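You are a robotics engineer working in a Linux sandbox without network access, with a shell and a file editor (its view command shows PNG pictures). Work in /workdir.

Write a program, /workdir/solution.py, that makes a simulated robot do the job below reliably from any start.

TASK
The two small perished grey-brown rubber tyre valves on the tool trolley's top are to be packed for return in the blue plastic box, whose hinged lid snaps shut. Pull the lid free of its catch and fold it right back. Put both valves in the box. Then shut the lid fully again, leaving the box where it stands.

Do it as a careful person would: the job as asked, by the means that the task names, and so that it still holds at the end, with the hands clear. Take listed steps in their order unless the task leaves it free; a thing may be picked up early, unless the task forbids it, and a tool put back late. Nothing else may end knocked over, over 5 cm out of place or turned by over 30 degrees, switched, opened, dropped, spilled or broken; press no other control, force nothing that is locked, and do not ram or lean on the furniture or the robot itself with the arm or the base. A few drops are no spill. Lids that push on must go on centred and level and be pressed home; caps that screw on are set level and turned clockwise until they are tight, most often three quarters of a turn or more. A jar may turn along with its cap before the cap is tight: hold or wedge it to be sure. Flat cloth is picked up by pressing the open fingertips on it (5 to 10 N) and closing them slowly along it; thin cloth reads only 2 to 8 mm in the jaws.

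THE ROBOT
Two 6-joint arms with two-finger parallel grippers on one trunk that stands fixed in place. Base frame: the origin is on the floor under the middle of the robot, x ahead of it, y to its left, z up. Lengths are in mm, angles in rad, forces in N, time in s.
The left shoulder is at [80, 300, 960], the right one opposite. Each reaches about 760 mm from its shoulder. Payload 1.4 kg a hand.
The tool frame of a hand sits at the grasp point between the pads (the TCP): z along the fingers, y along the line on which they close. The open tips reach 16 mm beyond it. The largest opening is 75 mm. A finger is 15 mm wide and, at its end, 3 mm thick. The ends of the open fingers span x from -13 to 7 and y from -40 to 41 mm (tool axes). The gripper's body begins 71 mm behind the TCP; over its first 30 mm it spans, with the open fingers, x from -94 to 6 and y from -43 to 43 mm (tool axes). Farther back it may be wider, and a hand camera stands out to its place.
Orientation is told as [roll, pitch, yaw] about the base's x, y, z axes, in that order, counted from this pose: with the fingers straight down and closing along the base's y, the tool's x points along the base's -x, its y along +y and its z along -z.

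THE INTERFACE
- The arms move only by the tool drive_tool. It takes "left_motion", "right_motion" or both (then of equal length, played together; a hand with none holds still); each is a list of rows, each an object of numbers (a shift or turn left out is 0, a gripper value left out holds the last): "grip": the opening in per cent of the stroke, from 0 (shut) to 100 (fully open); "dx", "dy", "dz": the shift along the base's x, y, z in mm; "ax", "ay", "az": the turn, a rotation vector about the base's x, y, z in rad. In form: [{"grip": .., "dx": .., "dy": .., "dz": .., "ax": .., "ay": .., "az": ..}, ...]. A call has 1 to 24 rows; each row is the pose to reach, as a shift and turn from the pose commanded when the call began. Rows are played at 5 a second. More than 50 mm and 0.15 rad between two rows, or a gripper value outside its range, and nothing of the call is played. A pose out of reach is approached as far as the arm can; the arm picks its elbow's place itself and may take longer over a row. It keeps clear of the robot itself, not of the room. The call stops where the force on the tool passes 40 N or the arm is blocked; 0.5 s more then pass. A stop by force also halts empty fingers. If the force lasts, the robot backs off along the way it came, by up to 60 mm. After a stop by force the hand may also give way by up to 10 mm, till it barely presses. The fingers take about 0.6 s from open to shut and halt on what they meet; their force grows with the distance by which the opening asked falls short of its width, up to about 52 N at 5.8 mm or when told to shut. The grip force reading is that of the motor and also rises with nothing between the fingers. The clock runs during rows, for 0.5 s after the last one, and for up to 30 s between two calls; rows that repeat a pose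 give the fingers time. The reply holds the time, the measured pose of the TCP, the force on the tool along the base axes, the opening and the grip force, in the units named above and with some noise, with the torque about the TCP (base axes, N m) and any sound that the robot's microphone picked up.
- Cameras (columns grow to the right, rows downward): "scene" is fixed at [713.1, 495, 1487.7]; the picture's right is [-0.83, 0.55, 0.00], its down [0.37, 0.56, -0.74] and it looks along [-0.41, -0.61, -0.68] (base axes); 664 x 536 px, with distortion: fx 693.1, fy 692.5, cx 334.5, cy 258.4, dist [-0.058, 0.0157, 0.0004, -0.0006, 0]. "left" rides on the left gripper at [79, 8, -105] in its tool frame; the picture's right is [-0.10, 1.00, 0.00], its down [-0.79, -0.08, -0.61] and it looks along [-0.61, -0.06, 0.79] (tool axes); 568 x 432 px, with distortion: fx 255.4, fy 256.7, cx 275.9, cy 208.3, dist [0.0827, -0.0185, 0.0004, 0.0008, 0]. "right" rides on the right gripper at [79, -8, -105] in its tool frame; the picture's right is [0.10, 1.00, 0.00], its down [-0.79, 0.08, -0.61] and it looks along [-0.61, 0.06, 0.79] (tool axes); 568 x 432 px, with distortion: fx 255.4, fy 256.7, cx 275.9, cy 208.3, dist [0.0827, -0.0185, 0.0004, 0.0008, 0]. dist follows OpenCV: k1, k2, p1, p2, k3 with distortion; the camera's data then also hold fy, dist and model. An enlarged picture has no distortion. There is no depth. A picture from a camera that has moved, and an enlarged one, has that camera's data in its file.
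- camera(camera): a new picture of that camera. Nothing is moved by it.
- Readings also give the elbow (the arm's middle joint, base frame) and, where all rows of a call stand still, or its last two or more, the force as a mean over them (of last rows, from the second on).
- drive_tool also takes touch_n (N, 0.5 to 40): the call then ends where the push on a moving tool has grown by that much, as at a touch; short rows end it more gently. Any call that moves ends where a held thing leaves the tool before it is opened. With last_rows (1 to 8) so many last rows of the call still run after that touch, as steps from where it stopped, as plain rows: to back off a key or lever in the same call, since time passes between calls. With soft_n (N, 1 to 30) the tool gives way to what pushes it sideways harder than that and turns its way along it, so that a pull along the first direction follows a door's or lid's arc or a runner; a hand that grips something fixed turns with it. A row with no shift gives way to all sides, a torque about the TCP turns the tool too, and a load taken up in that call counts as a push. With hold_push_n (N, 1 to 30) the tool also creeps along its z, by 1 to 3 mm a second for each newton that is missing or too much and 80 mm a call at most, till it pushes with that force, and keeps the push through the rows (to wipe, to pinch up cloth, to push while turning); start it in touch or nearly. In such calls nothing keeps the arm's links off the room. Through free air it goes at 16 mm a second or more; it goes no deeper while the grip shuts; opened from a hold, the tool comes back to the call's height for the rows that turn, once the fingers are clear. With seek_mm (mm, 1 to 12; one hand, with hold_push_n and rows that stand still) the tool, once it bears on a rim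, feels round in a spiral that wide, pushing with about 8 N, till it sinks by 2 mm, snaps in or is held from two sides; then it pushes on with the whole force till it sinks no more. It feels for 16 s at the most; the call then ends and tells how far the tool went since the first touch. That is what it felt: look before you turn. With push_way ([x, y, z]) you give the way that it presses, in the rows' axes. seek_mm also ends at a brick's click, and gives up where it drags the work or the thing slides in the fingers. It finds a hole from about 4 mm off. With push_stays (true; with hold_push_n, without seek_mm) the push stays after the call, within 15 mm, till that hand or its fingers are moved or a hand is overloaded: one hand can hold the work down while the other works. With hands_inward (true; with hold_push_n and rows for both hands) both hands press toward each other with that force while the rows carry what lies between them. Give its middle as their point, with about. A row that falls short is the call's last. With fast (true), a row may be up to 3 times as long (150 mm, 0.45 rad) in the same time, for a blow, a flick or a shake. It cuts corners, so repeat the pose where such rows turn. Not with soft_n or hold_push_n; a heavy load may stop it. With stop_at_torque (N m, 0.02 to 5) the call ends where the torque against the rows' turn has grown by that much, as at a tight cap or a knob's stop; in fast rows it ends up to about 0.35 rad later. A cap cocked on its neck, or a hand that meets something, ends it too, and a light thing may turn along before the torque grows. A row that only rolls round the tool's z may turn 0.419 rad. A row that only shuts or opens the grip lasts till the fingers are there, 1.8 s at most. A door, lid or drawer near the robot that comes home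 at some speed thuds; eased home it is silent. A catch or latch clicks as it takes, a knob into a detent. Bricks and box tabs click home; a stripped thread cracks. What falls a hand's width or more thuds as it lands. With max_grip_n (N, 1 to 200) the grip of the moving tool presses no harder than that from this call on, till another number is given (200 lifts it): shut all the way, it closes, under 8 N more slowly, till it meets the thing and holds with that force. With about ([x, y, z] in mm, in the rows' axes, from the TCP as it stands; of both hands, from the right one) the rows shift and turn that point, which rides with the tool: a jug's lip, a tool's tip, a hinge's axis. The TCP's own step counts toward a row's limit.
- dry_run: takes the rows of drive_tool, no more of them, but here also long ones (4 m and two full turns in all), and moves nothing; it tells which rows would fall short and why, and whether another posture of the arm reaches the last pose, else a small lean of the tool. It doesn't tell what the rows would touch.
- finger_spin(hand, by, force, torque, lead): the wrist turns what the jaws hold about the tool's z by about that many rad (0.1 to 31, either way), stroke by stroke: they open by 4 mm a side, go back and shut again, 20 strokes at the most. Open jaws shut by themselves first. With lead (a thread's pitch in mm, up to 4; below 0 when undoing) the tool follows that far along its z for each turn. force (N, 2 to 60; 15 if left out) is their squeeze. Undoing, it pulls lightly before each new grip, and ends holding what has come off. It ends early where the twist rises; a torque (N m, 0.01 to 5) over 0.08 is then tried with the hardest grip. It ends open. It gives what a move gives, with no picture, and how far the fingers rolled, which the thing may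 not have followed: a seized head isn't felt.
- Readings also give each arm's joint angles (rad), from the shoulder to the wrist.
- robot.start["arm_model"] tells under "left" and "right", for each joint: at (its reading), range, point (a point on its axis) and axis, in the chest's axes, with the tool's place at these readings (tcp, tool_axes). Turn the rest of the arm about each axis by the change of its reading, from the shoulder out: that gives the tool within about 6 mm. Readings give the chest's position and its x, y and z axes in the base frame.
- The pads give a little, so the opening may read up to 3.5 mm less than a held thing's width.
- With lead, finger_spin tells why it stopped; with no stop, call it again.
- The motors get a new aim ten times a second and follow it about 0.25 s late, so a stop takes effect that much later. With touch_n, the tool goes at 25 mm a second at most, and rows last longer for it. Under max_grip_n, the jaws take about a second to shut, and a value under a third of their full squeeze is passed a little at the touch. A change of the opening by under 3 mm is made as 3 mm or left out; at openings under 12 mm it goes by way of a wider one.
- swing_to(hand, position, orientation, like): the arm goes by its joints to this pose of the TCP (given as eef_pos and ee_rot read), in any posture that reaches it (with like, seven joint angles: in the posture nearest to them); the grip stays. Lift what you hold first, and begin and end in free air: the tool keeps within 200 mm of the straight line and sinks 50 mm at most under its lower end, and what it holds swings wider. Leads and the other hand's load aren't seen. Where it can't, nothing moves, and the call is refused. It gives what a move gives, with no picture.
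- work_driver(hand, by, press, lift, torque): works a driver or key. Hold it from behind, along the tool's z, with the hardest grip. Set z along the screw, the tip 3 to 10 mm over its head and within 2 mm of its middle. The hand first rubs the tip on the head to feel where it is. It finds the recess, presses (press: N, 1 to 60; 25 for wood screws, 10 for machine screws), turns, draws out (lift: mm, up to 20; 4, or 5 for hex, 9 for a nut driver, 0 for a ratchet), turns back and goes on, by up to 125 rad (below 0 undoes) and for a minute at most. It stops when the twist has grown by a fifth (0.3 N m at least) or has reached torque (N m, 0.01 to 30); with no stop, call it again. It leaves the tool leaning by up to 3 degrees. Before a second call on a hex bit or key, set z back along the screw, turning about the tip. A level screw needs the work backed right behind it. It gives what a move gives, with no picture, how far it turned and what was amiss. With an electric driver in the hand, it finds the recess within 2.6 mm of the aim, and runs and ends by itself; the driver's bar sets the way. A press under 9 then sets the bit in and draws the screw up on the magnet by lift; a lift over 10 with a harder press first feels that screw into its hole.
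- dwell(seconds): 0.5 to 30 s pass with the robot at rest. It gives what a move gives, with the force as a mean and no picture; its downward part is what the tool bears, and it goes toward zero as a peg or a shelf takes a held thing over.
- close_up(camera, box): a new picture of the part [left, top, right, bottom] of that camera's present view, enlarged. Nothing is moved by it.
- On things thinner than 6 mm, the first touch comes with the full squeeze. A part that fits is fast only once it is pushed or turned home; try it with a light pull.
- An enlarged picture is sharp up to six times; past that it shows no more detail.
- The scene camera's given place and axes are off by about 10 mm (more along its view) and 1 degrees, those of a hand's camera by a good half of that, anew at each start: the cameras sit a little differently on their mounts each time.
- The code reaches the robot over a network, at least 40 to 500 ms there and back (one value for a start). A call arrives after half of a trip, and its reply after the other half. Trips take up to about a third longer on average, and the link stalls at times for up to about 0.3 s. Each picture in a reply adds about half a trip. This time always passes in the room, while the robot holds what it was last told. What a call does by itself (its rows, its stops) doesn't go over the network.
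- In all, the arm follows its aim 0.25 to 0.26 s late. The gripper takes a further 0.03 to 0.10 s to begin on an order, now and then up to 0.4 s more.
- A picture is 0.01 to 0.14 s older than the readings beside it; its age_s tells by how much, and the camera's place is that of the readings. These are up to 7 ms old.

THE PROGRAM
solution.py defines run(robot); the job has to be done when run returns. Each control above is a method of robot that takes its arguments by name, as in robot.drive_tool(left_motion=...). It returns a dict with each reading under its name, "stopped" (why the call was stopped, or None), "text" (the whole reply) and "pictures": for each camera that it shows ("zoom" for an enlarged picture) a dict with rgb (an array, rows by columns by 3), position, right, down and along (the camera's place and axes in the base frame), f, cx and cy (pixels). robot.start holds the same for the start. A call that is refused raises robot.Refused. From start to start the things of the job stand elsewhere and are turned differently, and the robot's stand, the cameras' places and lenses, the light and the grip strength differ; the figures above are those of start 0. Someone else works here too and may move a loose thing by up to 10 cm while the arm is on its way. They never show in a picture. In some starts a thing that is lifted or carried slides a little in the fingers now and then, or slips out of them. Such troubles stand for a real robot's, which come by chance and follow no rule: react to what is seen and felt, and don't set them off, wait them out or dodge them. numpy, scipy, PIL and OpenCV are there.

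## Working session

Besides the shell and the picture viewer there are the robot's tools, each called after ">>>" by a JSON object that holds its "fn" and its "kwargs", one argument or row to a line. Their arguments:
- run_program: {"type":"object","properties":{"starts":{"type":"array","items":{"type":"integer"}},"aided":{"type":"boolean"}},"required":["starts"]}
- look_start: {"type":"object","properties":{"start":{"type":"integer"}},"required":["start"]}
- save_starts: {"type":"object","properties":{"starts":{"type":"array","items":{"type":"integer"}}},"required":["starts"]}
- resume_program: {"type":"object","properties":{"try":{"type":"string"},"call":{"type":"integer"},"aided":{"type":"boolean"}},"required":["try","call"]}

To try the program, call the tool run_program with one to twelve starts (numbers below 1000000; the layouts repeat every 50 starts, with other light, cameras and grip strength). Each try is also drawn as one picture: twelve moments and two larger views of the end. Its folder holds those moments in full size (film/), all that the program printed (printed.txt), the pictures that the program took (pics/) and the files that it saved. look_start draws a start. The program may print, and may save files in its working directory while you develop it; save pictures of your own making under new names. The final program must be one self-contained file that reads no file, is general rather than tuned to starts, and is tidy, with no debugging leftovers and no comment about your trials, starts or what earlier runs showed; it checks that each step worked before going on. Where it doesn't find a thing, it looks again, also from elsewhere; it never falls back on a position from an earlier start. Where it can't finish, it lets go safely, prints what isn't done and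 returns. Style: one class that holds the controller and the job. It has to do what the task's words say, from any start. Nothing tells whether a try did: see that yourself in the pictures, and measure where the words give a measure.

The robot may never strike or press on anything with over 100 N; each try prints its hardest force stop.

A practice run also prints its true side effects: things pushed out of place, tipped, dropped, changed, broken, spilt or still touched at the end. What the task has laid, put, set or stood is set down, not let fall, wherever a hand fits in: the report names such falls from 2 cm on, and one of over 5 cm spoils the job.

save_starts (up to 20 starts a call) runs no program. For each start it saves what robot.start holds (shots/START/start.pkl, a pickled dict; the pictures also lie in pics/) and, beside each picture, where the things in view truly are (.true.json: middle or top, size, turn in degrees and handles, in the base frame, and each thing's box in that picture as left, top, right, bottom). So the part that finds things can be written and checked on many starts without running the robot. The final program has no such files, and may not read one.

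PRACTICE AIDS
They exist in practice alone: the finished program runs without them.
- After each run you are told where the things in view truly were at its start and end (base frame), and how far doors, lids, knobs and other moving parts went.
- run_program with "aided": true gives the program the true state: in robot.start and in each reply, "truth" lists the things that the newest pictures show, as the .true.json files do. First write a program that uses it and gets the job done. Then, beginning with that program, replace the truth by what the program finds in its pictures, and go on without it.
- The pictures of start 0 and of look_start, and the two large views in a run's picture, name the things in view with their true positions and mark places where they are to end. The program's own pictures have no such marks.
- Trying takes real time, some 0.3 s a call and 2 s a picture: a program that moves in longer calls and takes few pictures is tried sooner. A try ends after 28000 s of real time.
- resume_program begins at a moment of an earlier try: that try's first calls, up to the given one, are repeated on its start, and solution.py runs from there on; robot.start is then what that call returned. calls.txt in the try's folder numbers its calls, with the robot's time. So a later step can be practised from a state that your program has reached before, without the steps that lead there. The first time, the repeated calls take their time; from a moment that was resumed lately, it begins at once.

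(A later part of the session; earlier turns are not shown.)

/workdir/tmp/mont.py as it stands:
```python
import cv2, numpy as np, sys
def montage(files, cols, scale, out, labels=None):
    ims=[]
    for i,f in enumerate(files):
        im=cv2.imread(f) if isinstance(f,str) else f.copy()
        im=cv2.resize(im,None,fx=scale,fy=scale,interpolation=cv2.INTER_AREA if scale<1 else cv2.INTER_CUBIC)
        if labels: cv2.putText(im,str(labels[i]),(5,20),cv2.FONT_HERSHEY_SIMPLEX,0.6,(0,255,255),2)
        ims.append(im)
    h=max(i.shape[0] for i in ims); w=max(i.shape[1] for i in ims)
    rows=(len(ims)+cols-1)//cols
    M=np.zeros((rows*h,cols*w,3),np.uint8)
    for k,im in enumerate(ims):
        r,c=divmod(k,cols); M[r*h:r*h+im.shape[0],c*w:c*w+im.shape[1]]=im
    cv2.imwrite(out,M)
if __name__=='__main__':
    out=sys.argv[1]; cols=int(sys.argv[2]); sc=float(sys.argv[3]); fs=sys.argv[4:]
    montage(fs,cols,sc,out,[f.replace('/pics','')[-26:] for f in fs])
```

```bash
cd /workdir; python3 - <<'E'
import cv2
import sys; sys.path.insert(0,'tmp')
from mont import montage
ims=[]
for s,(x0,y0,x1,y1) in {1:(240,270,400,380),6:(210,330,430,500),13:(250,290,420,500),16:(160,150,350,290),11:(170,340,400,536),3:(330,210,490,350)}.items():
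    im=cv2.imread(f'shots/{s}/pics/000_scene.png')[y0:y1,x0:x1]
    k=520/max(im.shape[:2]); ims.append(cv2.resize(im,None,fx=k,fy=k,interpolation=cv2.INTER_CUBIC))
montage(ims,3,1.0,'tmp/m0.png')
E
python3 tmp/mont.py tmp/m1.png 4 0.7 $(for i in 2 3 4 6 7 8 9 15 21 22 23 26; do echo shots/$i/pics/000_left.png; done)
python3 - <<'E'
import pickle
for s in range(30):
    d=pickle.load(open(f'/workdir/shots/{s}/start.pkl','rb'))
    print(s,d['left_eef_pos'],d['right_eef_pos'],[ (c,p['rgb'].shape[:2],p['f'],p['cx'],p['cy']) for c,p in d['pictures'].items()], d['pictures']['scene']['position'])
E
```

```text
0 [397.3, 302.9, 885.3] [397.5, -299.6, 884.4] [('scene', (536, 664), 693.1, 334.5, 258.4), ('right', (432, 568), 255.4, 275.9, 208.3), ('left', (432, 568), 255.4, 275.9, 208.3)] [ 713.1  495.  1487.7]
1 [398.0, 301.5, 884.4] [396.2, -299.0, 884.1] [('scene', (536, 664), 693.1, 334.5, 258.4), ('right', (432, 568), 255.4, 275.9, 208.3), ('left', (432, 568), 255.4, 275.9, 208.3)] [-358.2 -639.4 1627.1]
2 [398.1, 301.1, 885.8] [305.8, -302.5, 884.2] [('scene', (536, 664), 581.7, 334.5, 258.4), ('right', (432, 568), 255.4, 275.9, 208.3), ('left', (432, 568), 255.4, 275.9, 208.3)] [ 566.9 -433.6 1607.1]
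3 [396.1, 301.8, 890.5] [394.8, -299.6, 884.1] [('scene', (536, 664), 567.1, 334.5, 258.4), ('right', (432, 568), 255.4, 275.9, 208.3), ('left', (432, 568), 255.4, 275.9, 208.3)] [ 511.1 -494.  1606.7]
4 [395.3, 300.7, 887.1] [393.7, -300.1, 885.0] [('scene', (536, 664), 609.3, 334.5, 258.4), ('right', (432, 568), 255.4, 275.9, 208.3), ('left', (432, 568), 255.4, 275.9, 208.3)] [ 261.9 -126.  1760.2]
5 [398.5, 301.0, 885.3] [396.9, -299.7, 884.7] [('scene', (536, 664), 693.1, 334.5, 258.4), ('right', (432, 568), 255.4, 275.9, 208.3), ('left', (432, 568), 255.4, 275.9, 208.3)] [ 746.9  461.2 1499.1]
6 [397.2, 302.7, 885.6] [397.1, -299.3, 884.6] [('scene', (536, 664), 643.8, 334.5, 258.4), ('right', (432, 568), 255.4, 275.9, 208.3), ('left', (432, 568), 255.4, 275.9, 208.3)] [ 703.4  507.9 1487.5]
7 [396.8, 300.8, 884.6] [397.5, -300.3, 885.6] [('scene', (536, 664), 537.0, 334.5, 258.4), ('right', (432, 568), 255.4, 275.9, 208.3), ('left', (432, 568), 255.4, 275.9, 208.3)] [ 711.4 -389.6 1599.3]
8 [397.3, 302.9, 886.1] [397.1, -301.9, 884.9] [('scene', (536, 664), 693.1, 334.5, 258.4), ('right', (432, 568), 255.4, 275.9, 208.3), ('left', (432, 568), 255.4, 275.9, 208.3)] [-852.  1192.7 2138.4]
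9 [397.2, 300.7, 886.2] [398.1, -303.4, 885.0] [('scene', (536, 664), 612.6, 334.5, 258.4), ('right', (432, 568), 255.4, 275.9, 208.3), ('left', (432, 568), 255.4, 275.9, 208.3)] [ 579.6  641.  1476.5]
10 [397.7, 300.1, 885.1] [395.9, -300.1, 883.8] [('scene', (536, 664), 693.1, 334.5, 258.4), ('right', (432, 568), 255.4, 275.9, 208.3), ('left', (432, 568), 255.4, 275.9, 208.3)] [ 719.6  822.2 1719.7]
11 [397.0, 299.8, 885.4] [396.6, -299.7, 884.3] [('scene', (536, 664), 668.9, 334.5, 258.4), ('right', (432, 568), 255.4, 275.9, 208.3), ('left', (432, 568), 255.4, 275.9, 208.3)] [ 729.9  420.1 1623.6]
12 [397.5, 299.9, 885.5] [398.2, -302.1, 884.3] [('scene', (536, 664), 526.9, 334.5, 258.4), ('right', (432, 568), 255.4, 275.9, 208.3), ('left', (432, 568), 255.4, 275.9, 208.3)] [ 632.4 -455.2 1625. ]
13 [398.9, 301.5, 884.3] [307.8, -299.8, 884.0] [('scene', (536, 664), 693.1, 334.5, 258.4), ('right', (432, 568), 255.4, 275.9, 208.3), ('left', (432, 568), 255.4, 275.9, 208.3)] [ 619.7  446.4 1559.8]
14 [396.9, 300.4, 885.0] [397.2, -301.1, 884.3] [('scene', (536, 664), 594.5, 334.5, 258.4), ('right', (432, 568), 255.4, 275.9, 208.3), ('left', (432, 568), 255.4, 275.9, 208.3)] [ 455.3 -480.2 1632.7]
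15 [398.3, 301.5, 884.9] [396.1, -300.4, 884.1] [('scene', (536, 664), 599.5, 334.5, 258.4), ('right', (432, 568), 255.4, 275.9, 208.3), ('left', (432, 568), 255.4, 275.9, 208.3)] [ 585.5 -229.4 1737.7]
16 [398.0, 303.4, 885.5] [398.0, -301.2, 884.3] [('scene', (536, 664), 693.1, 334.5, 258.4), ('right', (432, 568), 255.4, 275.9, 208.3), ('left', (432, 568), 255.4, 275.9, 208.3)] [  92.5  -62.6 1714.8]
17 [399.2, 302.9, 885.1] [397.9, -299.4, 883.9] [('scene', (536, 664), 693.1, 334.5, 258.4), ('right', (432, 568), 255.4, 275.9, 208.3), ('left', (432, 568), 255.4, 275.9, 208.3)] [ 660.2  784.  1751.2]
18 [394.0, 300.7, 890.2] [398.4, -301.0, 884.9] [('scene', (536, 664), 693.1, 334.5, 258.4), ('right', (432, 568), 255.4, 275.9, 208.3), ('left', (432, 568), 255.4, 275.9, 208.3)] [ 655.7  357.5 1617.9]
19 [397.1, 302.8, 884.9] [397.0, -302.1, 883.9] [('scene', (536, 664), 693.1, 334.5, 258.4), ('right', (432, 568), 255.4, 275.9, 208.3), ('left', (432, 568), 255.4, 275.9, 208.3)] [ 447.2 -445.2 1606.5]
20 [397.6, 297.7, 885.3] [398.6, -299.0, 884.7] [('scene', (536, 664), 693.1, 334.5, 258.4), ('right', (432, 568), 255.4, 275.9, 208.3), ('left', (432, 568), 255.4, 275.9, 208.3)] [ 691.9  491.2 1536.4]
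21 [397.3, 302.9, 886.1] [398.0, -301.6, 885.1] [('scene', (536, 664), 693.1, 334.5, 258.4), ('right', (432, 568), 255.4, 275.9, 208.3), ('left', (432, 568), 255.4, 275.9, 208.3)] [ 537.  1281.6 1903.2]
22 [397.6, 302.2, 884.8] [399.3, -300.4, 884.3] [('scene', (536, 664), 693.1, 334.5, 258.4), ('right', (432, 568), 255.4, 275.9, 208.3), ('left', (432, 568), 255.4, 275.9, 208.3)] [ -297.9 -1090.1  1875.5]
23 [398.7, 301.9, 885.8] [398.2, -297.5, 884.7] [('scene', (536, 664), 602.2, 334.5, 258.4), ('right', (432, 568), 255.4, 275.9, 208.3), ('left', (432, 568), 255.4, 275.9, 208.3)] [ 595.7  550.6 1597.1]
24 [397.3, 300.4, 885.8] [396.3, -300.0, 885.4] [('scene', (536, 664), 638.8, 334.5, 258.4), ('right', (432, 568), 255.4, 275.9, 208.3), ('left', (432, 568), 255.4, 275.9, 208.3)] [ 622.3  476.5 1651. ]
25 [397.3, 299.8, 885.2] [306.2, -300.6, 884.3] [('scene', (536, 664), 693.1, 334.5, 258.4), ('right', (432, 568), 255.4, 275.9, 208.3), ('left', (432, 568), 255.4, 275.9, 208.3)] [-251.2  721.1 1606.2]
26 [398.6, 302.8, 886.8] [397.8, -299.6, 885.4] [('scene', (536, 664), 693.1, 334.5, 258.4), ('right', (432, 568), 255.4, 275.9, 208.3), ('left', (432, 568), 255.4, 275.9, 208.3)] [-100.8 -803.2 1700.6]
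27 [396.4, 299.3, 884.4] [397.3, -301.7, 884.1] [('scene', (536, 664), 686.8, 334.5, 258.4), ('right', (432, 568), 255.4, 275.9, 208.3), ('left', (432, 568), 255.4, 275.9, 208.3)] [ 153.5  341.3 1587.8]
28 [398.6, 301.4, 885.0] [306.1, -300.0, 885.0] [('scene', (536, 664), 693.1, 334.5, 258.4), ('right', (432, 568), 255.4, 275.9, 208.3), ('left', (432, 568), 255.4, 275.9, 208.3)] [ -157.3 -1429.4  2303.3]
29 [396.3, 299.5, 884.6] [394.2, -301.5, 884.2] [('scene', (536, 664), 640.4, 334.5, 258.4), ('right', (432, 568), 255.4, 275.9, 208.3), ('left', (432, 568), 255.4, 275.9, 208.3)] [ 716.6  688.5 1375. ]
```

View /workdir/tmp/m0.png

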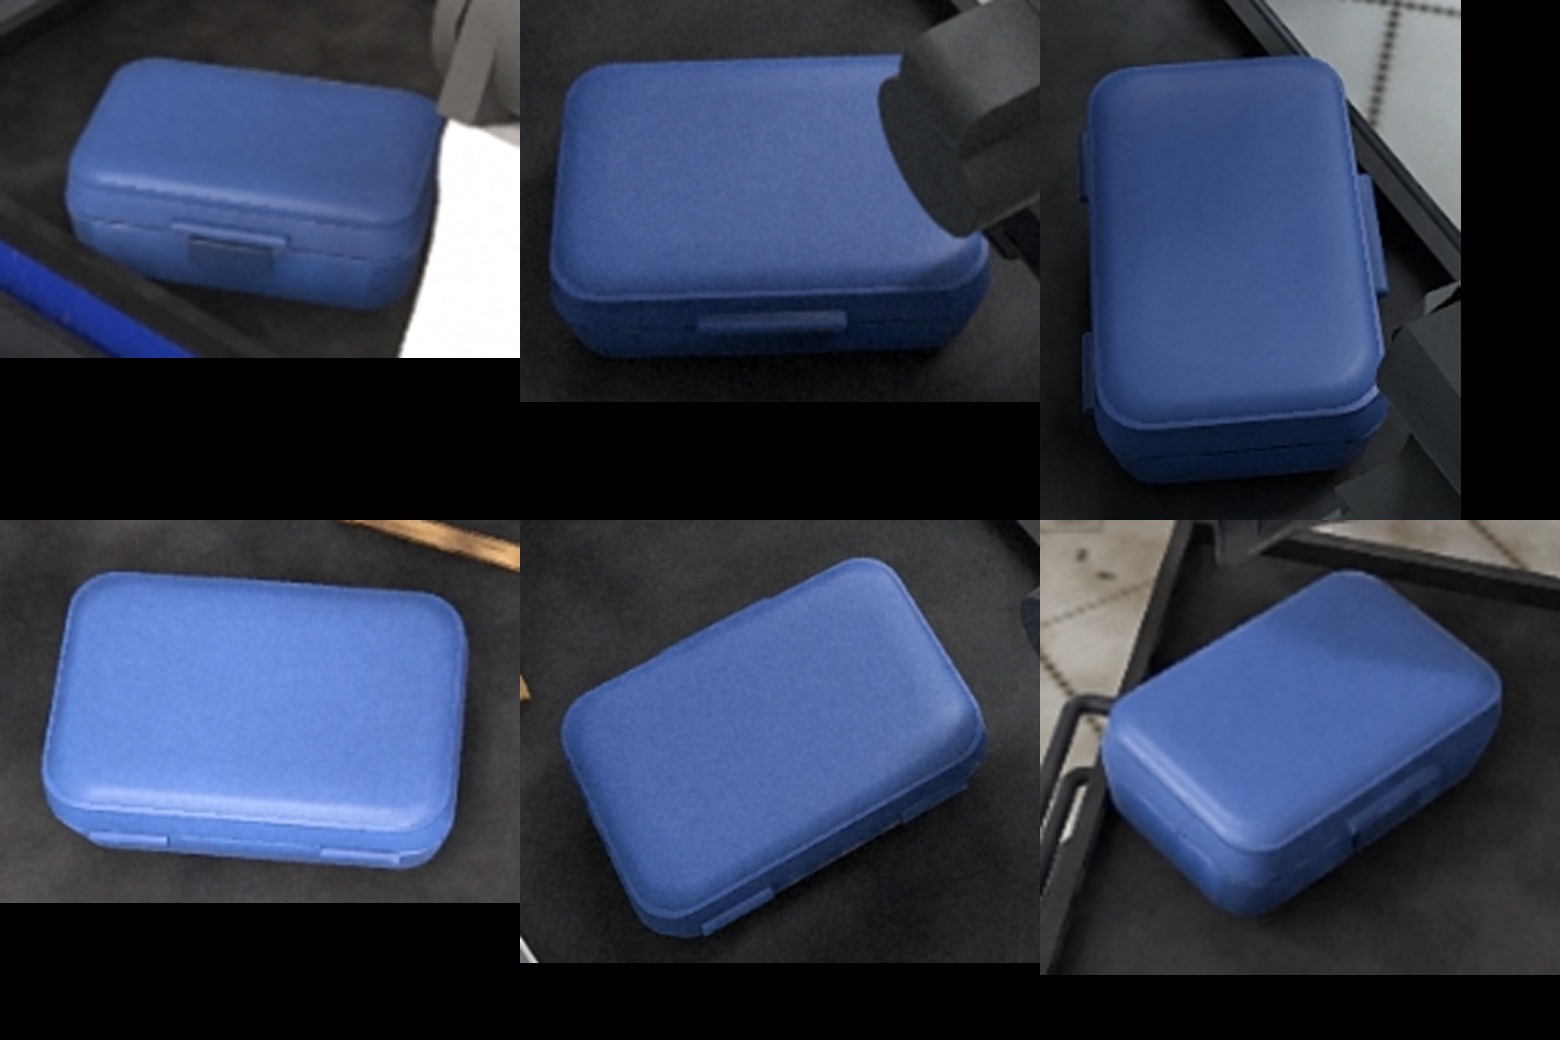

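View /workdir/tmp/m1.png

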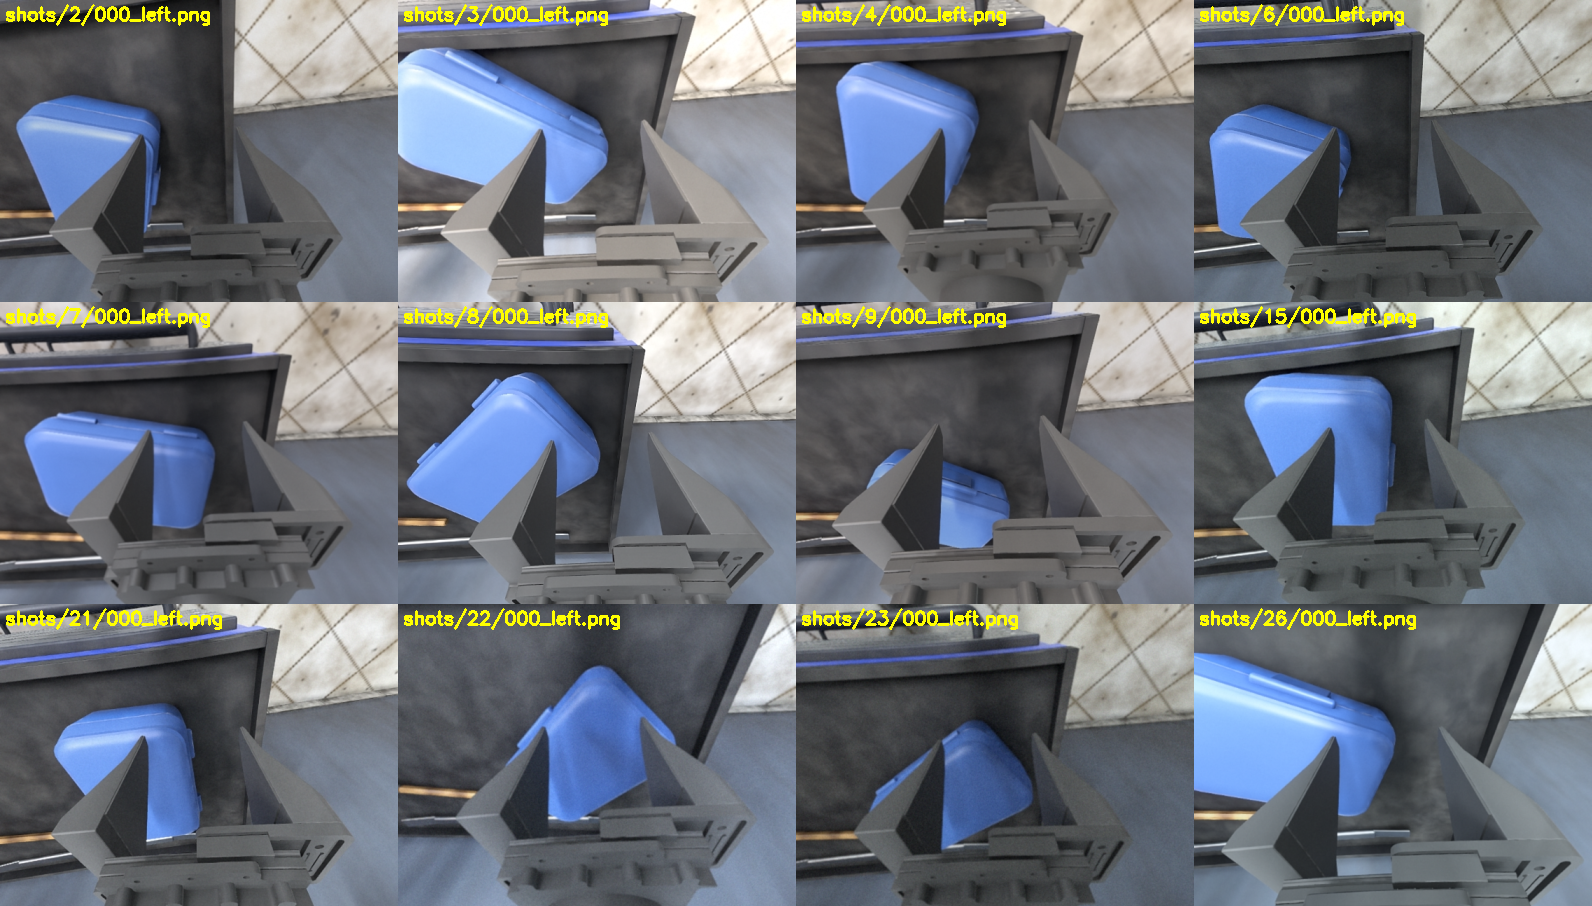

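```bash
cd /workdir; cat > kit.py <<'E'
"""development helpers"""
import numpy as np, cv2, pickle, json
from scipy.spatial.transform import Rotation as Rot
R0=np.diag([-1.,1.,-1.])
def rpy2R(rpy): return Rot.from_euler('xyz',rpy).as_matrix()@R0
def R2rpy(R): return Rot.from_matrix(R@R0).as_euler('xyz')
def rv(v): return Rot.from_rotvec(v).as_matrix()
def unit(v):
    v=np.asarray(v,float); return v/np.linalg.norm(v)
class Arm:
    def __init__(s,m,chest=(0,0,960.)):
        s.idx=[0,1,3,4,5,6]
        s.at=np.array(m['at'])[s.idx]; s.rng=np.array(m['range'])[s.idx]
        s.pt=np.array(m['point'])[s.idx]+np.array(chest); s.ax=np.array([unit(m['axis'][i]) for i in s.idx])
        s.tcp=np.array(m['tcp'])+np.array(chest); U,_,V=np.linalg.svd(np.array(m['tool_axes']).T); s.R=U@V
    def fk(s,q,full=False):
        R=np.eye(3); t=np.zeros(3); P=[];A=[]
        for i in range(6):
            P.append(R@s.pt[i]+t); A.append(R@s.ax[i])
            Ri=cv2.Rodrigues(s.ax[i]*(q[i]-s.at[i]))[0]
            t=R@(s.pt[i]-Ri@s.pt[i])+t; R=R@Ri
        p=R@s.tcp+t
        if full: return p,R@s.R,np.array(P),np.array(A)
        return p,R@s.R
    def ik(s,p,R,q0=None,it=60,margin=0.0):
        q=(s.at if q0 is None else np.array(q0)).copy()
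        lo,hi=s.rng[:,0]+margin,s.rng[:,1]-margin
        for k in range(it):
            pp,RR,P,A=s.fk(q,True)
            e=np.r_[p-pp,200*cv2.Rodrigues(R@RR.T)[0].ravel()]
            if np.linalg.norm(e)<0.2: break
            J=np.vstack([np.cross(A,pp-P).T,200*A.T])
            dq=np.linalg.solve(J.T@J+100*np.eye(6),J.T@e)
            m=np.abs(dq).max()
            if m>0.4: dq*=0.4/m
            q=np.clip(q+dq,lo,hi)
        return q,np.linalg.norm(e)
class Dev:
    def __init__(s,robot,verbose=True):
        s.r=robot; s.last=dict(robot.start); s.v=verbose; s.n=0; s.log=[]
        s.cmd={h:s.pose(h) for h in('left','right')}
        s.truth=robot.start.get('truth')
    def pose(s,h): return np.array(s.last[h+'_eef_pos'],float),rpy2R(s.last[h+'_ee_rot'])
    def take(s,rep,tag=''):
        s.last.update(rep); s.n+=1
        if rep.get('truth'): s.truth=rep['truth']
        s.log.append({k:v for k,v in rep.items() if k!='pictures'})
        return rep
    def show(s,h,tag=''):
        L=s.last; c=s.cmd[h]; p,R=s.pose(h)
        print(f"[{s.n}] {tag} t={L['clock']} {h} pos {p} err {np.round(p-c[0],1)} roterr {np.round(np.degrees(Rot.from_matrix(R@c[1].T).as_rotvec()),1)} F {L[h+'_wrist_force']} T {L[h+'_torque']} gap {L[h+'_finger_gap']} gf {L[h+'_gripper_force']} stop {L.get('stopped')}")
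    def rows(s,h,p,R,step=40,rstep=0.13,n=None):
        p0,R0_=s.cmd[h]; d=np.array(p,float)-p0; w=Rot.from_matrix(R@R0_.T).as_rotvec()
        if n is None: n=max(1,int(np.ceil(max(np.linalg.norm(d)/step,np.linalg.norm(w)/rstep))))
        return [(p0+d*k/n,rv(w*k/n)@R0_) for k in range(1,n+1)]
    def play(s,paths,grip=None,tag='',**kw):
        n=max(len(p) for p in paths.values())
        for a in range(0,n,24):
            args={}
            for h,path in paths.items():
                path=(path+[path[-1]]*n)[:n][a:a+24]; p0,R0_=s.cmd[h]; rows=[]
                for p,R in path:
                    d=p-p0; w=Rot.from_matrix(R@R0_.T).as_rotvec()
                    row=dict(dx=float(d[0]),dy=float(d[1]),dz=float(d[2]),ax=float(w[0]),ay=float(w[1]),az=float(w[2]))
                    if grip is not None: row['grip']=float(grip)
                    rows.append(row)
                args[h+'_motion']=rows; s.cmd[h]=path[-1]
            rep=s.take(s.r.drive_tool(**args,**kw))
            for h in paths:
                if s.v: s.show(h,tag)
            extra=[l for l in rep['text'].split('\n') if not l.startswith(('left_','right_','chest','clock'))]
            if extra and s.v: print('    ',extra)
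            if rep['stopped']:
                for h in paths: s.cmd[h]=s.pose(h)
                break
        return rep
    def move(s,h,p=None,R=None,grip=None,step=40,rstep=0.13,hold=0,tag='',**kw):
        p=s.cmd[h][0] if p is None else np.array(p,float); R=s.cmd[h][1] if R is None else R
        path=s.rows(h,p,R,step,rstep); path+= [path[-1]]*hold
        return s.play({h:path},grip,tag,**kw)
    def pic(s,cam,name=None,box=None):
        rep=s.r.camera(camera=cam) if box is None else s.r.close_up(camera=cam,box=[int(b) for b in box])
        s.take(rep); P=rep['pictures']; P=P.get('zoom') or P[cam]
        if name:
            cv2.imwrite(name+'.png',P['rgb'][...,::-1])
            pickle.dump((P,{k:v for k,v in s.last.items() if k!='pictures'}),open(name+'.pkl','wb'))
        return P
    def thing(s,name):
        T=s.truth['things'] if isinstance(s.truth,dict) else s.truth
        return [t for t in T if t['name']==name]
def project(P,X):
    X=np.atleast_2d(X)-P['position']; M=np.array([P['right'],P['down'],P['along']]); c=X@M.T
    x,y=c[:,0]/c[:,2],c[:,1]/c[:,2]
    if P.get('dist') is not None:
        k1,k2,p1,p2,k3=P['dist']; r=x*x+y*y; g=1+k1*r+k2*r*r+k3*r**3
        x,y=x*g+2*p1*x*y+p2*(r+2*x*x),y*g+p1*(r+2*y*y)+2*p2*x*y
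    return np.c_[P['f']*x+P['cx'],P.get('fy',P['f'])*y+P['cy']]
E
cat > solution.py <<'E'
import sys; sys.path.insert(0,'/workdir')
from kit import *
def run(robot):
    d=Dev(robot)
    print(robot.start.keys()); print(d.truth)
    lid=d.thing('lunch box lid')[0]; h=np.array(lid['handles'][0])
    rep=d.move('left',[380,300,960],rpy2R([0,0,0]))
    print(rep.keys(), rep['pictures'].keys()); print(rep['text'])
    d.move('left',h+[-40,0,110],rpy2R([0,0,0]))
    P=d.pic('left','a1')
    d.move('left',h+[-40,0,30],rpy2R([0,-0.3,0]))
    P=d.pic('left','a2'); u=project(P,h)[0]; d.pic('left','a2z',[u[0]-80,u[1]-60,u[0]+80,u[1]+60])
    d.move('left',h+[-30,0,0],rpy2R([0,-0.7,0]))
    P=d.pic('left','a3'); u=project(P,h)[0]; d.pic('left','a3z',[u[0]-80,u[1]-60,u[0]+80,u[1]+60])
    P=d.pic('scene','s3'); u=project(P,h+[-30,0,30])[0]; d.pic('scene','s3z',[u[0]-100,u[1]-80,u[0]+100,u[1]+80])
    # right hand looks from the side
    d.move('right',[380,-200,980],rpy2R([0,0,0]))
    d.move('right',h+[-20,-200,60],rpy2R([0,-0.5,1.4]))
    P=d.pic('right','r1'); u=project(P,h)[0]; d.pic('right','r1z',[u[0]-80,u[1]-60,u[0]+80,u[1]+60])
    d.move('right',h+[-20,-140,0],rpy2R([0,-0.8,1.5]))
    P=d.pic('right','r2'); u=project(P,h)[0]; d.pic('right','r2z',[u[0]-60,u[1]-45,u[0]+60,u[1]+45])
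    d.move('left',grip=0,hold=3)
    P=d.pic('right','r3'); P=d.pic('left','a4')
E
python3 - <<'E'
import sys; sys.path.insert(0,'/workdir')
from kit import *
d=pickle.load(open('/workdir/shots/5/start.pkl','rb'))
A={h:Arm(d['arm_model'][h]) for h in('left','right')}
h=np.array([471,113,820.])
for a,p,r in [('left',h+[-40,0,110],[0,0,0]),('left',h+[-40,0,30],[0,-.3,0]),('left',h+[-30,0,0],[0,-.7,0]),('right',h+[-20,-200,60],[0,-.5,1.4]),('right',h+[-20,-140,0],[0,-.8,1.5])]:
    q,e=A[a].ik(p,rpy2R(r)); print(a,np.round(q,2),round(e,1),np.round(rpy2R(r)[:,2],2))
E
```

```text
left [0.42 0.77 0.96 1.41 1.57 0.42] 0.0 [ 0.  0. -1.]
left [0.47 0.54 1.65 0.68 1.71 0.46] 0.1 [ 0.3   0.   -0.96]
left [ 0.55  0.42  2.11 -0.01  1.91  0.44] 0.2 [ 0.64  0.   -0.76]
right [ 0.42  0.54  1.54  0.76  1.16 -0.92] 0.0 [ 0.08  0.47 -0.88]
right [ 0.45  0.65  1.73  0.29  0.9  -0.88] 0.2 [ 0.05  0.72 -0.7 ]
```

>>> {"fn": "run_program", "kwargs": {
  "starts": [5],
  "aided": true
}}

```text
start 5: the program ran to its end; ended at 21 s after 21 calls; force stops 0; side effects: none; picture: runs/004_start5/film.png
truly, at the start (base frame, mm): lunch box lid middle [540.0, 117.0, 837.0], turned to -0.0 degrees (shut 0.0, open 105.0); perished snap-in valve middle [573.0, -100.0, 779.0], turned -133.0 degrees; perished snap-in valve middle [573.0, -149.0, 779.0], turned -172.0 degrees; leak finder bottle middle [570.0, -245.0, 865.0], turned -110.0 degrees; lunch box middle [543.0, 117.0, 791.0], turned -87.0 degrees; sockets drawer middle [538.0, 45.0, 676.0], slid to 0.0 (shut 0.0, open 349.0); paste brush middle [693.0, -73.0, 778.0], turned -98.0 degrees; spanners drawer middle [538.0, 45.0, 601.0], slid to 0.0 (shut 0.0, open 349.0)
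truly, at the end (base frame, mm): lunch box lid middle [540.0, 117.0, 837.0], turned to -0.0 degrees (shut 0.0, open 105.0); perished snap-in valve middle [573.0, -100.0, 779.0], turned -133.0 degrees; perished snap-in valve middle [573.0, -149.0, 779.0], turned -172.0 degrees; lunch box middle [543.0, 117.0, 791.0], turned -87.0 degrees; sockets drawer middle [538.0, 45.0, 676.0], slid to 0.0 (shut 0.0, open 349.0); leak finder bottle middle [570.0, -245.0, 865.0], turned -110.0 degrees; paste brush middle [693.0, -73.0, 778.0], turned -98.0 degrees; long tyre lever middle [790.0, 45.0, 777.0], turned -88.0 degrees; fitting trolley middle [623.0, 45.0, 395.0], turned -90.0 degrees
truly, parts that move: lunch box lid turns from 0 (shut) to 105 (open) degrees: -0 at the start, -0 to -0 on the way, -0 at the end; sockets drawer slides from 0 (shut) to 349 (open) mm: 0 at the start, 0 to 0 on the way, 0 at the end; spanners drawer slides from 0 (shut) to 349 (open) mm: 0 at the start, 0 to 0 on the way, 0 at the end; valves drawer slides from 0 (shut) to 349 (open) mm: 0 at the start, 0 to 0 on the way, 0 at the end; air tools drawer slides from 0 (shut) to 349 (open) mm: 0 at the start, 0 to 0 on the way, 0 at the end
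t angles', 'right_elbow', "left joints allow a turn about the tool's z of", 'chest position', 'chest axes', 'truth', 'pictures']) dict_keys([])
clock: 1.1
left_eef_pos: [377.6, 299.9, 954.9]
left_ee_rot: [-0.001, 0.01, 0.0]
left_wrist_force: [-0.5, 0.4, -1.9]
left_torque: [-0.02, -0.04, 0.01]
left_finger_gap: 75.1
left_gripper_force: 0.0
left_joint angles: [0.0, 0.358, 0.0, 1.503, 1.292, 1.569, 0.0]
left_elbow: [171.9, 299.8, 1207.0]
right_eef_pos: [396.9, -299.5, 884.7]
right_ee_rot: [-0.007, -0.002, 0.012]
right_wrist_force: [-0.3, 0.2, 0.6]
right_torque: [0.0, -0.02, -0.02]
right_finger_gap: 75.1
right_gripper_force: 0.1
right_joint angles: [0.007, 0.464, 0.0, 1.632, 1.042, 1.578, -0.005]
right_elbow: [197.8, -298.9, 1196.2]
left joints allow a turn about the tool's z of: [2.094, -2.094]
chest position: [0.1, 0.1, 960.1]
chest axes: [[1.0, 0.0, 0.0], [0.0, 1.0, 0.0], [0.0, 0.0, 1.0]]
[2]  t=2.9 left pos [430.6 112.4 932.1] err [-0.4 -0.6  2.1] roterr [-0.6 -0.5 -0.1] F [-9.8, 4.4, -2.9] T [-0.07, -0.06, -0.07] gap 75.1 gf 0.0 stop None
     ["left joints allow a turn about the tool's z of: [2.618, -1.571]"]
[4]  t=4.8 left pos [430.8 114.6 846.3] err [-0.2  1.6 -3.7] roterr [0.2 0.8 0.1] F [4.0, -1.7, -0.1] T [0.0, 0.12, -0.04] gap 75.1 gf 0.1 stop None
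     ["left joints allow a turn about the tool's z of: [2.618, -1.571]"]
[7]  t=7.4 left pos [441.  114.  815.8] err [ 0.   1.  -4.2] roterr [-0.1  1.1  0.2] F [5.2, -2.2, -2.2] T [-0.06, 0.06, 0.0] gap 75.1 gf 0.0 stop None
     ["left joints allow a turn about the tool's z of: [2.618, -1.571]"]
[12]  t=11.0 right pos [ 378.9 -199.8  975.9] err [-1.1  0.2 -4.1] roterr [-0.2  0.3  0.5] F [-1.9, -0.6, -1.1] T [0.01, -0.04, 0.07] gap 75.1 gf 0.1 stop None
     ["right joints allow a turn about the tool's z of: [1.745, -2.443]"]
[13]  t=14.2 right pos [448.6 -89.7 880.4] err [-2.4 -2.7  0.4] roterr [-0.4  0.4 -0.5] F [-0.5, -0.9, -0.1] T [-0.06, 0.08, -0.01] gap 75.1 gf 0.1 stop None
     ["right joints allow a turn about the tool's z of: [3.142, -1.047]"]
[16]  t=16.6 right pos [455.6 -28.4 826.7] err [ 4.6 -1.4  6.7] roterr [-0.  -1.1 -0.5] F [-2.9, -1.2, 2.9] T [-0.09, -0.01, 0.0] gap 75.1 gf 0.1 stop None
     ["right joints allow a turn about the tool's z of: [2.967, -1.047]"]
[19]  t=19.6 left pos [440.1 114.7 814.4] err [-0.9  1.7 -5.6] roterr [-0.1  1.   0.2] F [2.3, -1.6, -0.7] T [-0.01, 0.02, -0.05] gap 0.0 gf 40.7 stop None
     ["left joints allow a turn about the tool's z of: [2.618, -1.571]"]
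```

```bash
cd /workdir/runs/004_start5; ls . pics film; head -c 2500 printed.txt; cat calls.txt; python3 ../../tmp/mont.py ../../tmp/m0.png 3 1.0 a1.png a2.png a3.png r1.png r2.png r3.png; python3 -c "
import cv2
for f in ['a2z','a3z','r1z','r2z','s3z']: print(cv2.imread(f+'.png').shape)"; python3 ../../tmp/mont.py ../../tmp/m1.png 3 0.9 a2z.png a3z.png r1z.png r2z.png s3z.png a4.png
```

```text
.:
a1.pkl
a1.png
a2.pkl
a2.png
a2z.pkl
a2z.png
a3.pkl
a3.png
a3z.pkl
a3z.png
a4.pkl
a4.png
calls.txt
film
film.png
pics
printed.txt
r1.pkl
r1.png
r1z.pkl
r1z.png
r2.pkl
r2.png
r2z.pkl
r2z.png
r3.pkl
r3.png
s3.pkl
s3.png
s3z.pkl
s3z.png
solution.py

film:
00_0s.png
01_0s.png
02_5s.png
03_5s.png
04_9s.png
05_9s.png
06_14s.png
07_14s.png
08_20s.png
09_20s.png
10_21s.png
11_21s.png

pics:
000_left.json
000_left.png
000_right.json
000_right.png
000_scene.json
000_scene.png
003_left.json
003_left.png
005_left.json
005_left.png
007_zoom.json
007_zoom.png
009_left.json
009_left.png
010_zoom.json
010_zoom.png
011_scene.json
011_scene.png
012_zoom.json
012_zoom.png
016_right.json
016_right.png
017_zoom.json
017_zoom.png
019_right.json
019_right.png
020_zoom.json
020_zoom.png
023_right.json
023_right.png
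024_left.json
024_left.png
dict_keys(['stopped', 'text', 'clock', 'left_eef_pos', 'left_ee_rot', 'left_wrist_force', 'left_torque', 'left_finger_gap', 'left_gripper_force', 'left_joint angles', 'left_elbow', 'right_eef_pos', 'right_ee_rot', 'right_wrist_force', 'right_torque', 'right_finger_gap', 'right_gripper_force', 'right_joint angles', 'right_elbow', 'chest position', 'chest axes', 'truth', 'pictures', 'arm_model'])
[{'name': 'lunch box lid', 'centre': [540.0, 117.0, 837.0], 'handles': [[471.0, 113.0, 820.0]], 'moves': 'turns', 'axis': [-0.06, 1.0, 0.0], 'pivot': [614.0, 121.0, 814.0], 'now': -0.0, 'shut_open': [0.0, 105.0]}, {'name': 'perished snap-in valve', 'centre': [573.0, -100.0, 779.0], 'size': [18.0, 44.0, 18.0], 'yaw': -133.0, 'tilt': 0, 'foot_top_z': [770.0, 788.0]}, {'name': 'perished snap-in valve', 'centre': [573.0, -149.0, 779.0], 'size': [18.0, 44.0, 18.0], 'yaw': -172.0, 'tilt': 0, 'foot_top_z': [770.0, 788.0]}, {'name': 'leak finder bottle', 'centre': [570.0, -245.0, 865.0], 'size': [72.0, 72.0, 190.0], 'yaw': -110.0, 'tilt': 0, 'foot_top_z': [770.0, 960.0]}, {'name': 'lunch box', 'centre': [543.0, 117.0, 791.0], 'size': [210.0, 138.0, 43.0], 'yaw': -87.0, 'tilt': 0, 'foot_top_z': [770.0, 813.0]}, {'name': 'sockets drawer', 'centre': [538.0, 45.0, 676.0], 'handles': [[354.0, 45.0, 697.0]], 'moves': 'slides', 'axis': [-1.0, 0.0, 0.0], 'now': 0.0, 'shut_open': [0.0, 349.0]}, {'name': 'paste brush', 'centre': [693.0, -73.0, 778.0], 'size': [255.0, 17.0, 18.0], 'yaw': -98.0, 'tilt': 18, 'foot_top_z': [765.0, 790.0]}, {'name': 'spanners drawer', 'centre': [538.0, 45.0, 601.0], 'handles': [[354.0, 45.0, 622.0]], 'moves': 'slides', 'axis': [-1.0, 0.0, 0.0], 'now': 0.0, 'shut_open': [0.0, 349.0]}]
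[1]  t=1.1 left pos [377.6 299.9 954.9] err [-2.4 -0.1 -5.1] roterr [-0.1  0.6  0. ] F [-0.5, 0.4, -1.9] T [-0.02, -0.04, 0.01] gap 75.1 gf 0.0 stop None
     ["left joints allow a turn about the tool's z of: [2.094, -2.094]"]
dict_keys(['stopped', 'text', 'clock', 'left_eef_pos', 'left_ee_rot', 'left_wrist_force', 'left_torque', 'left_finger_gap', 'left_gripper_force', 'left_joint angles', 'left_elbow', 'right_eef_pos', 'right_ee_rot', 'right_wrist_force', 'right_torque', 'right_finger_gap', 'right_gripper_force', 'right_joint angles', 'right_elbow', "left joints allow a turn about the tool's z of", 'chest position', 'chest axes', 'truth', 'pictures']) dict_keys([])
clock: 1.1
left_eef_pos: [377.6, 299.9, 954.9]
left_ee_rot: [-0.001, 0.01, 0.0]
left_wrist_force: [-0.5, 0.4, 1 1.1 s drive_tool
2 2.9 s drive_tool
3 3.2 s camera
4 4.8 s drive_tool
5 5.2 s camera
6 5.7 s close_up
7 7.4 s drive_tool
8 7.7 s camera
9 8.2 s close_up
10 8.7 s camera
11 9.2 s close_up
12 11.0 s drive_tool
13 14.2 s drive_tool
14 14.5 s camera
15 15.0 s close_up
16 16.6 s drive_tool
17 16.9 s camera
18 17.4 s close_up
19 19.6 s drive_tool
20 19.9 s camera
21 20.4 s camera
(434, 568, 3)
(434, 568, 3)
(434, 568, 3)
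(434, 568, 3)
(536, 664, 3)
```

View /workdir/tmp/m0.png

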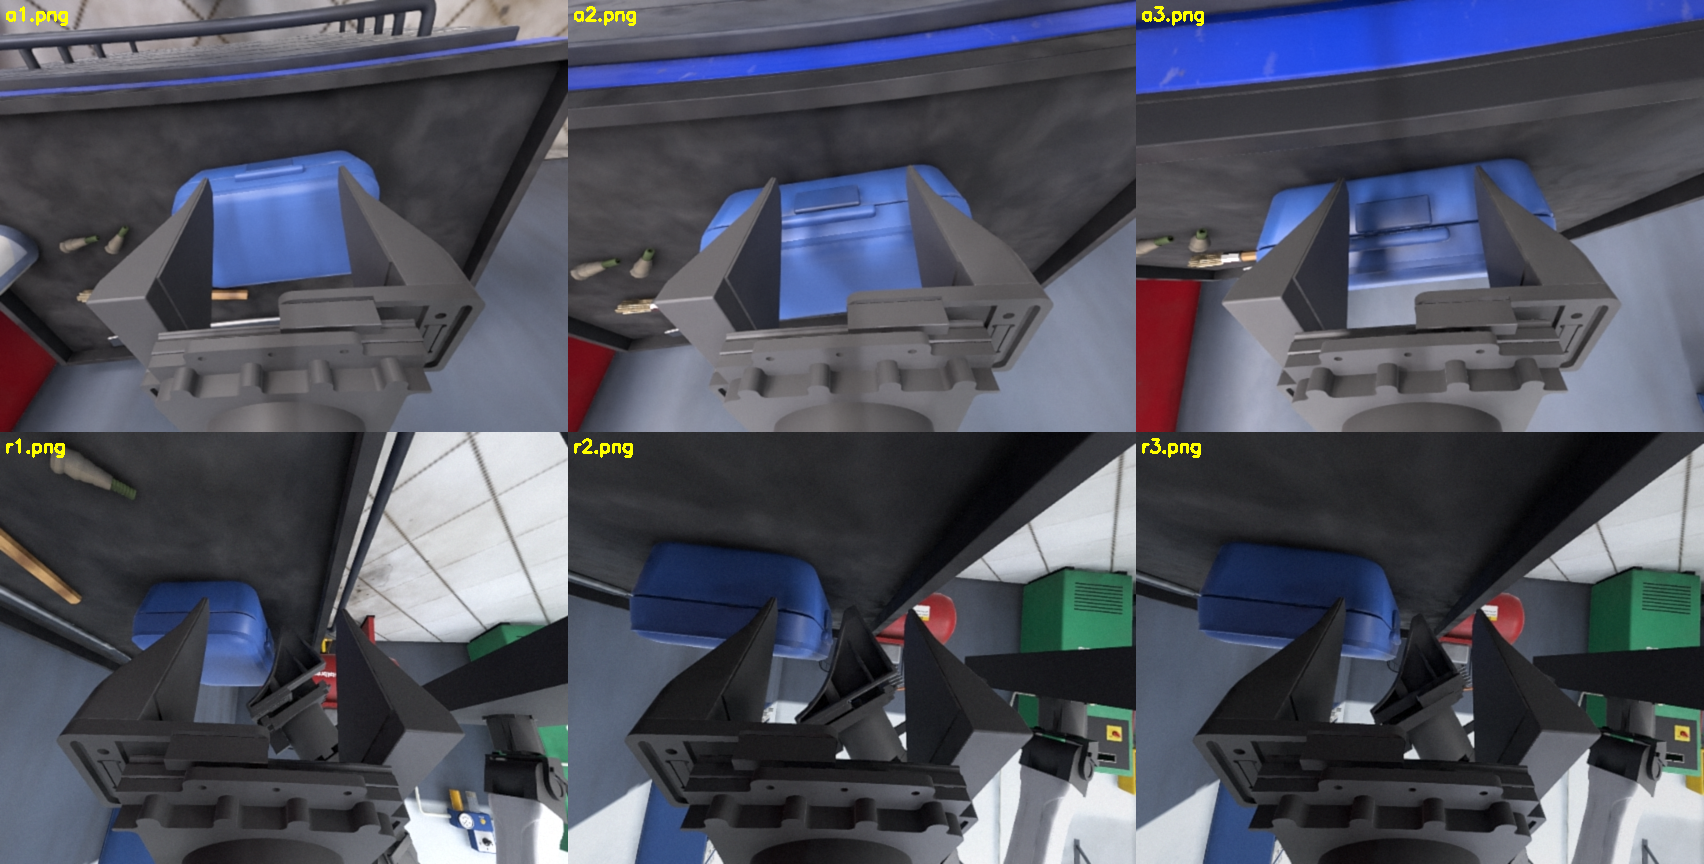

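View /workdir/tmp/m1.png

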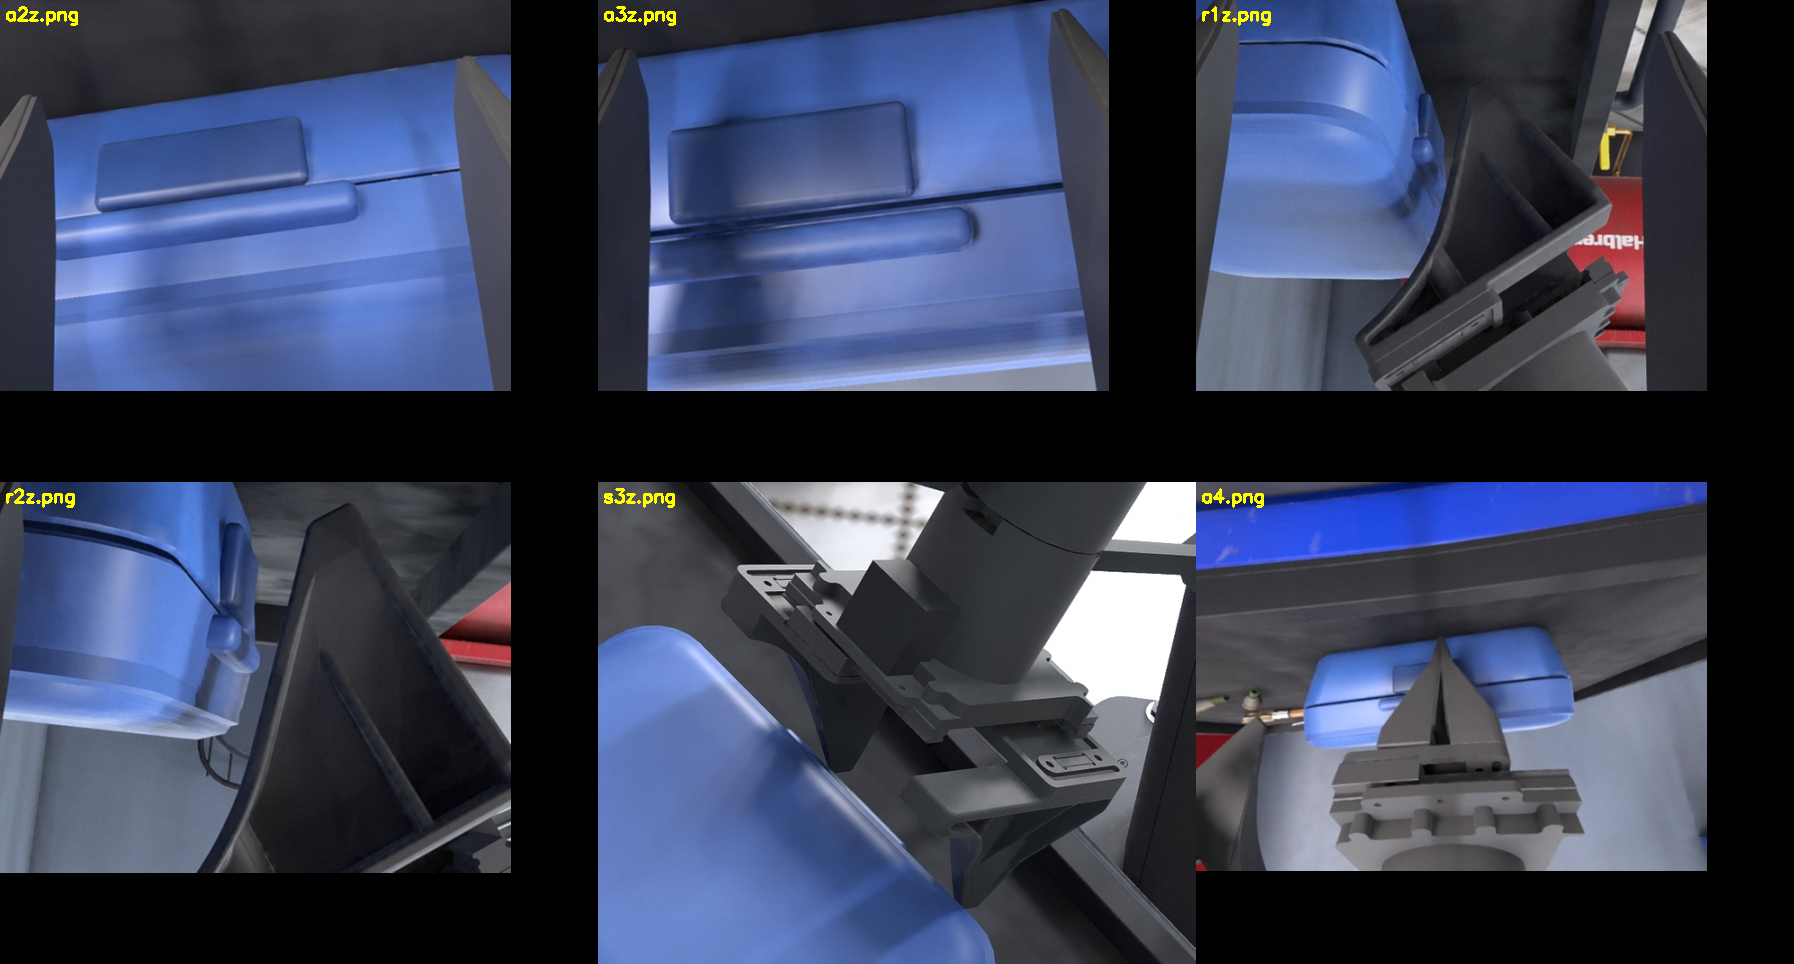

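```bash
cd /workdir; cat > tmp/ov.py <<'E'
import sys; sys.path.insert(0,'/workdir'); sys.path.insert(0,'/workdir/tmp')
from kit import *
from mont import montage
def ring(a,b,r,z,n=8):
    P=[]
    for k,(sx,sy) in enumerate([(1,1),(-1,1),(-1,-1),(1,-1)]):
        for t in np.linspace(0,np.pi/2,n)+k*np.pi/2:
            P.append([sx*(a-r)+r*np.cos(t),sy*(b-r)+r*np.sin(t),z])
    P=np.array(P+[P[0]]); out=[]
    for p,q in zip(P[:-1],P[1:]):
        m=max(1,int(np.linalg.norm(q-p)/8))
        out+= [p+(q-p)*k/m for k in range(m)]
    return np.array(out+[P[0]])
def draw(im,P,X,col,k):
    u=(project(P,X)+0.5)*k-0.5; cv2.polylines(im,[np.round(u*16).astype(np.int32)],False,col,1,cv2.LINE_AA,4)
if __name__=='__main__':
    ims=[]
    c=np.array([543,117,770.]); yaw=np.radians(-176.7); Rb=rv([0,0,yaw])
    for n,h in [('a1','left'),('a2','left'),('a3','left'),('r1','right'),('r2','right'),('s3','left')]:
        P,L=pickle.load(open(f'runs/004_start5/{n}.pkl','rb')); k=1.5
        im=cv2.resize(P['rgb'][...,::-1],None,fx=k,fy=k,interpolation=cv2.INTER_CUBIC)
        for z in (0,43,60): draw(im,P,ring(69,105,25,z)@Rb.T+c,(0,255,255),k)
        draw(im,P,np.array([[76,-37,50],[76,37,50]])@Rb.T+c,(0,0,255),k)
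        p=np.array(L[h+'_eef_pos']); R=rpy2R(L[h+'_ee_rot'])
        for s in(1,-1): draw(im,P,np.array([[7,s*37.5,0],[7,s*37.5,16],[-13,s*37.5,16]])@R.T+p,(0,255,0),k)
        print(n,np.round(R.T@(P['position']-p),1),np.round(R.T@P['along'],3),np.round(R.T@P['right'],3))
        ims.append(im[:648,:852])
    montage(ims,2,1.0,'tmp/m0.png')
E
python3 tmp/ov.py
```

```text
a1 [  79.2    7.9 -105. ] [-0.609 -0.06   0.791] [-0.099  0.995 -0.   ]
a2 [  79.2    8.5 -104.7] [-0.61 -0.06  0.79] [-0.099  0.995 -0.   ]
a3 [  79.5    8.5 -104.6] [-0.611 -0.061  0.789] [-0.099  0.995 -0.   ]
r1 [  79.1   -8.2 -104.5] [-0.61   0.057  0.79 ] [0.096 0.995 0.003]
r2 [  78.9   -8.4 -104.3] [-0.611  0.059  0.79 ] [0.099 0.995 0.002]
s3 [-668.9  345.  -338.6] [ 0.769 -0.547  0.332] [ 0.633  0.579 -0.513]
```

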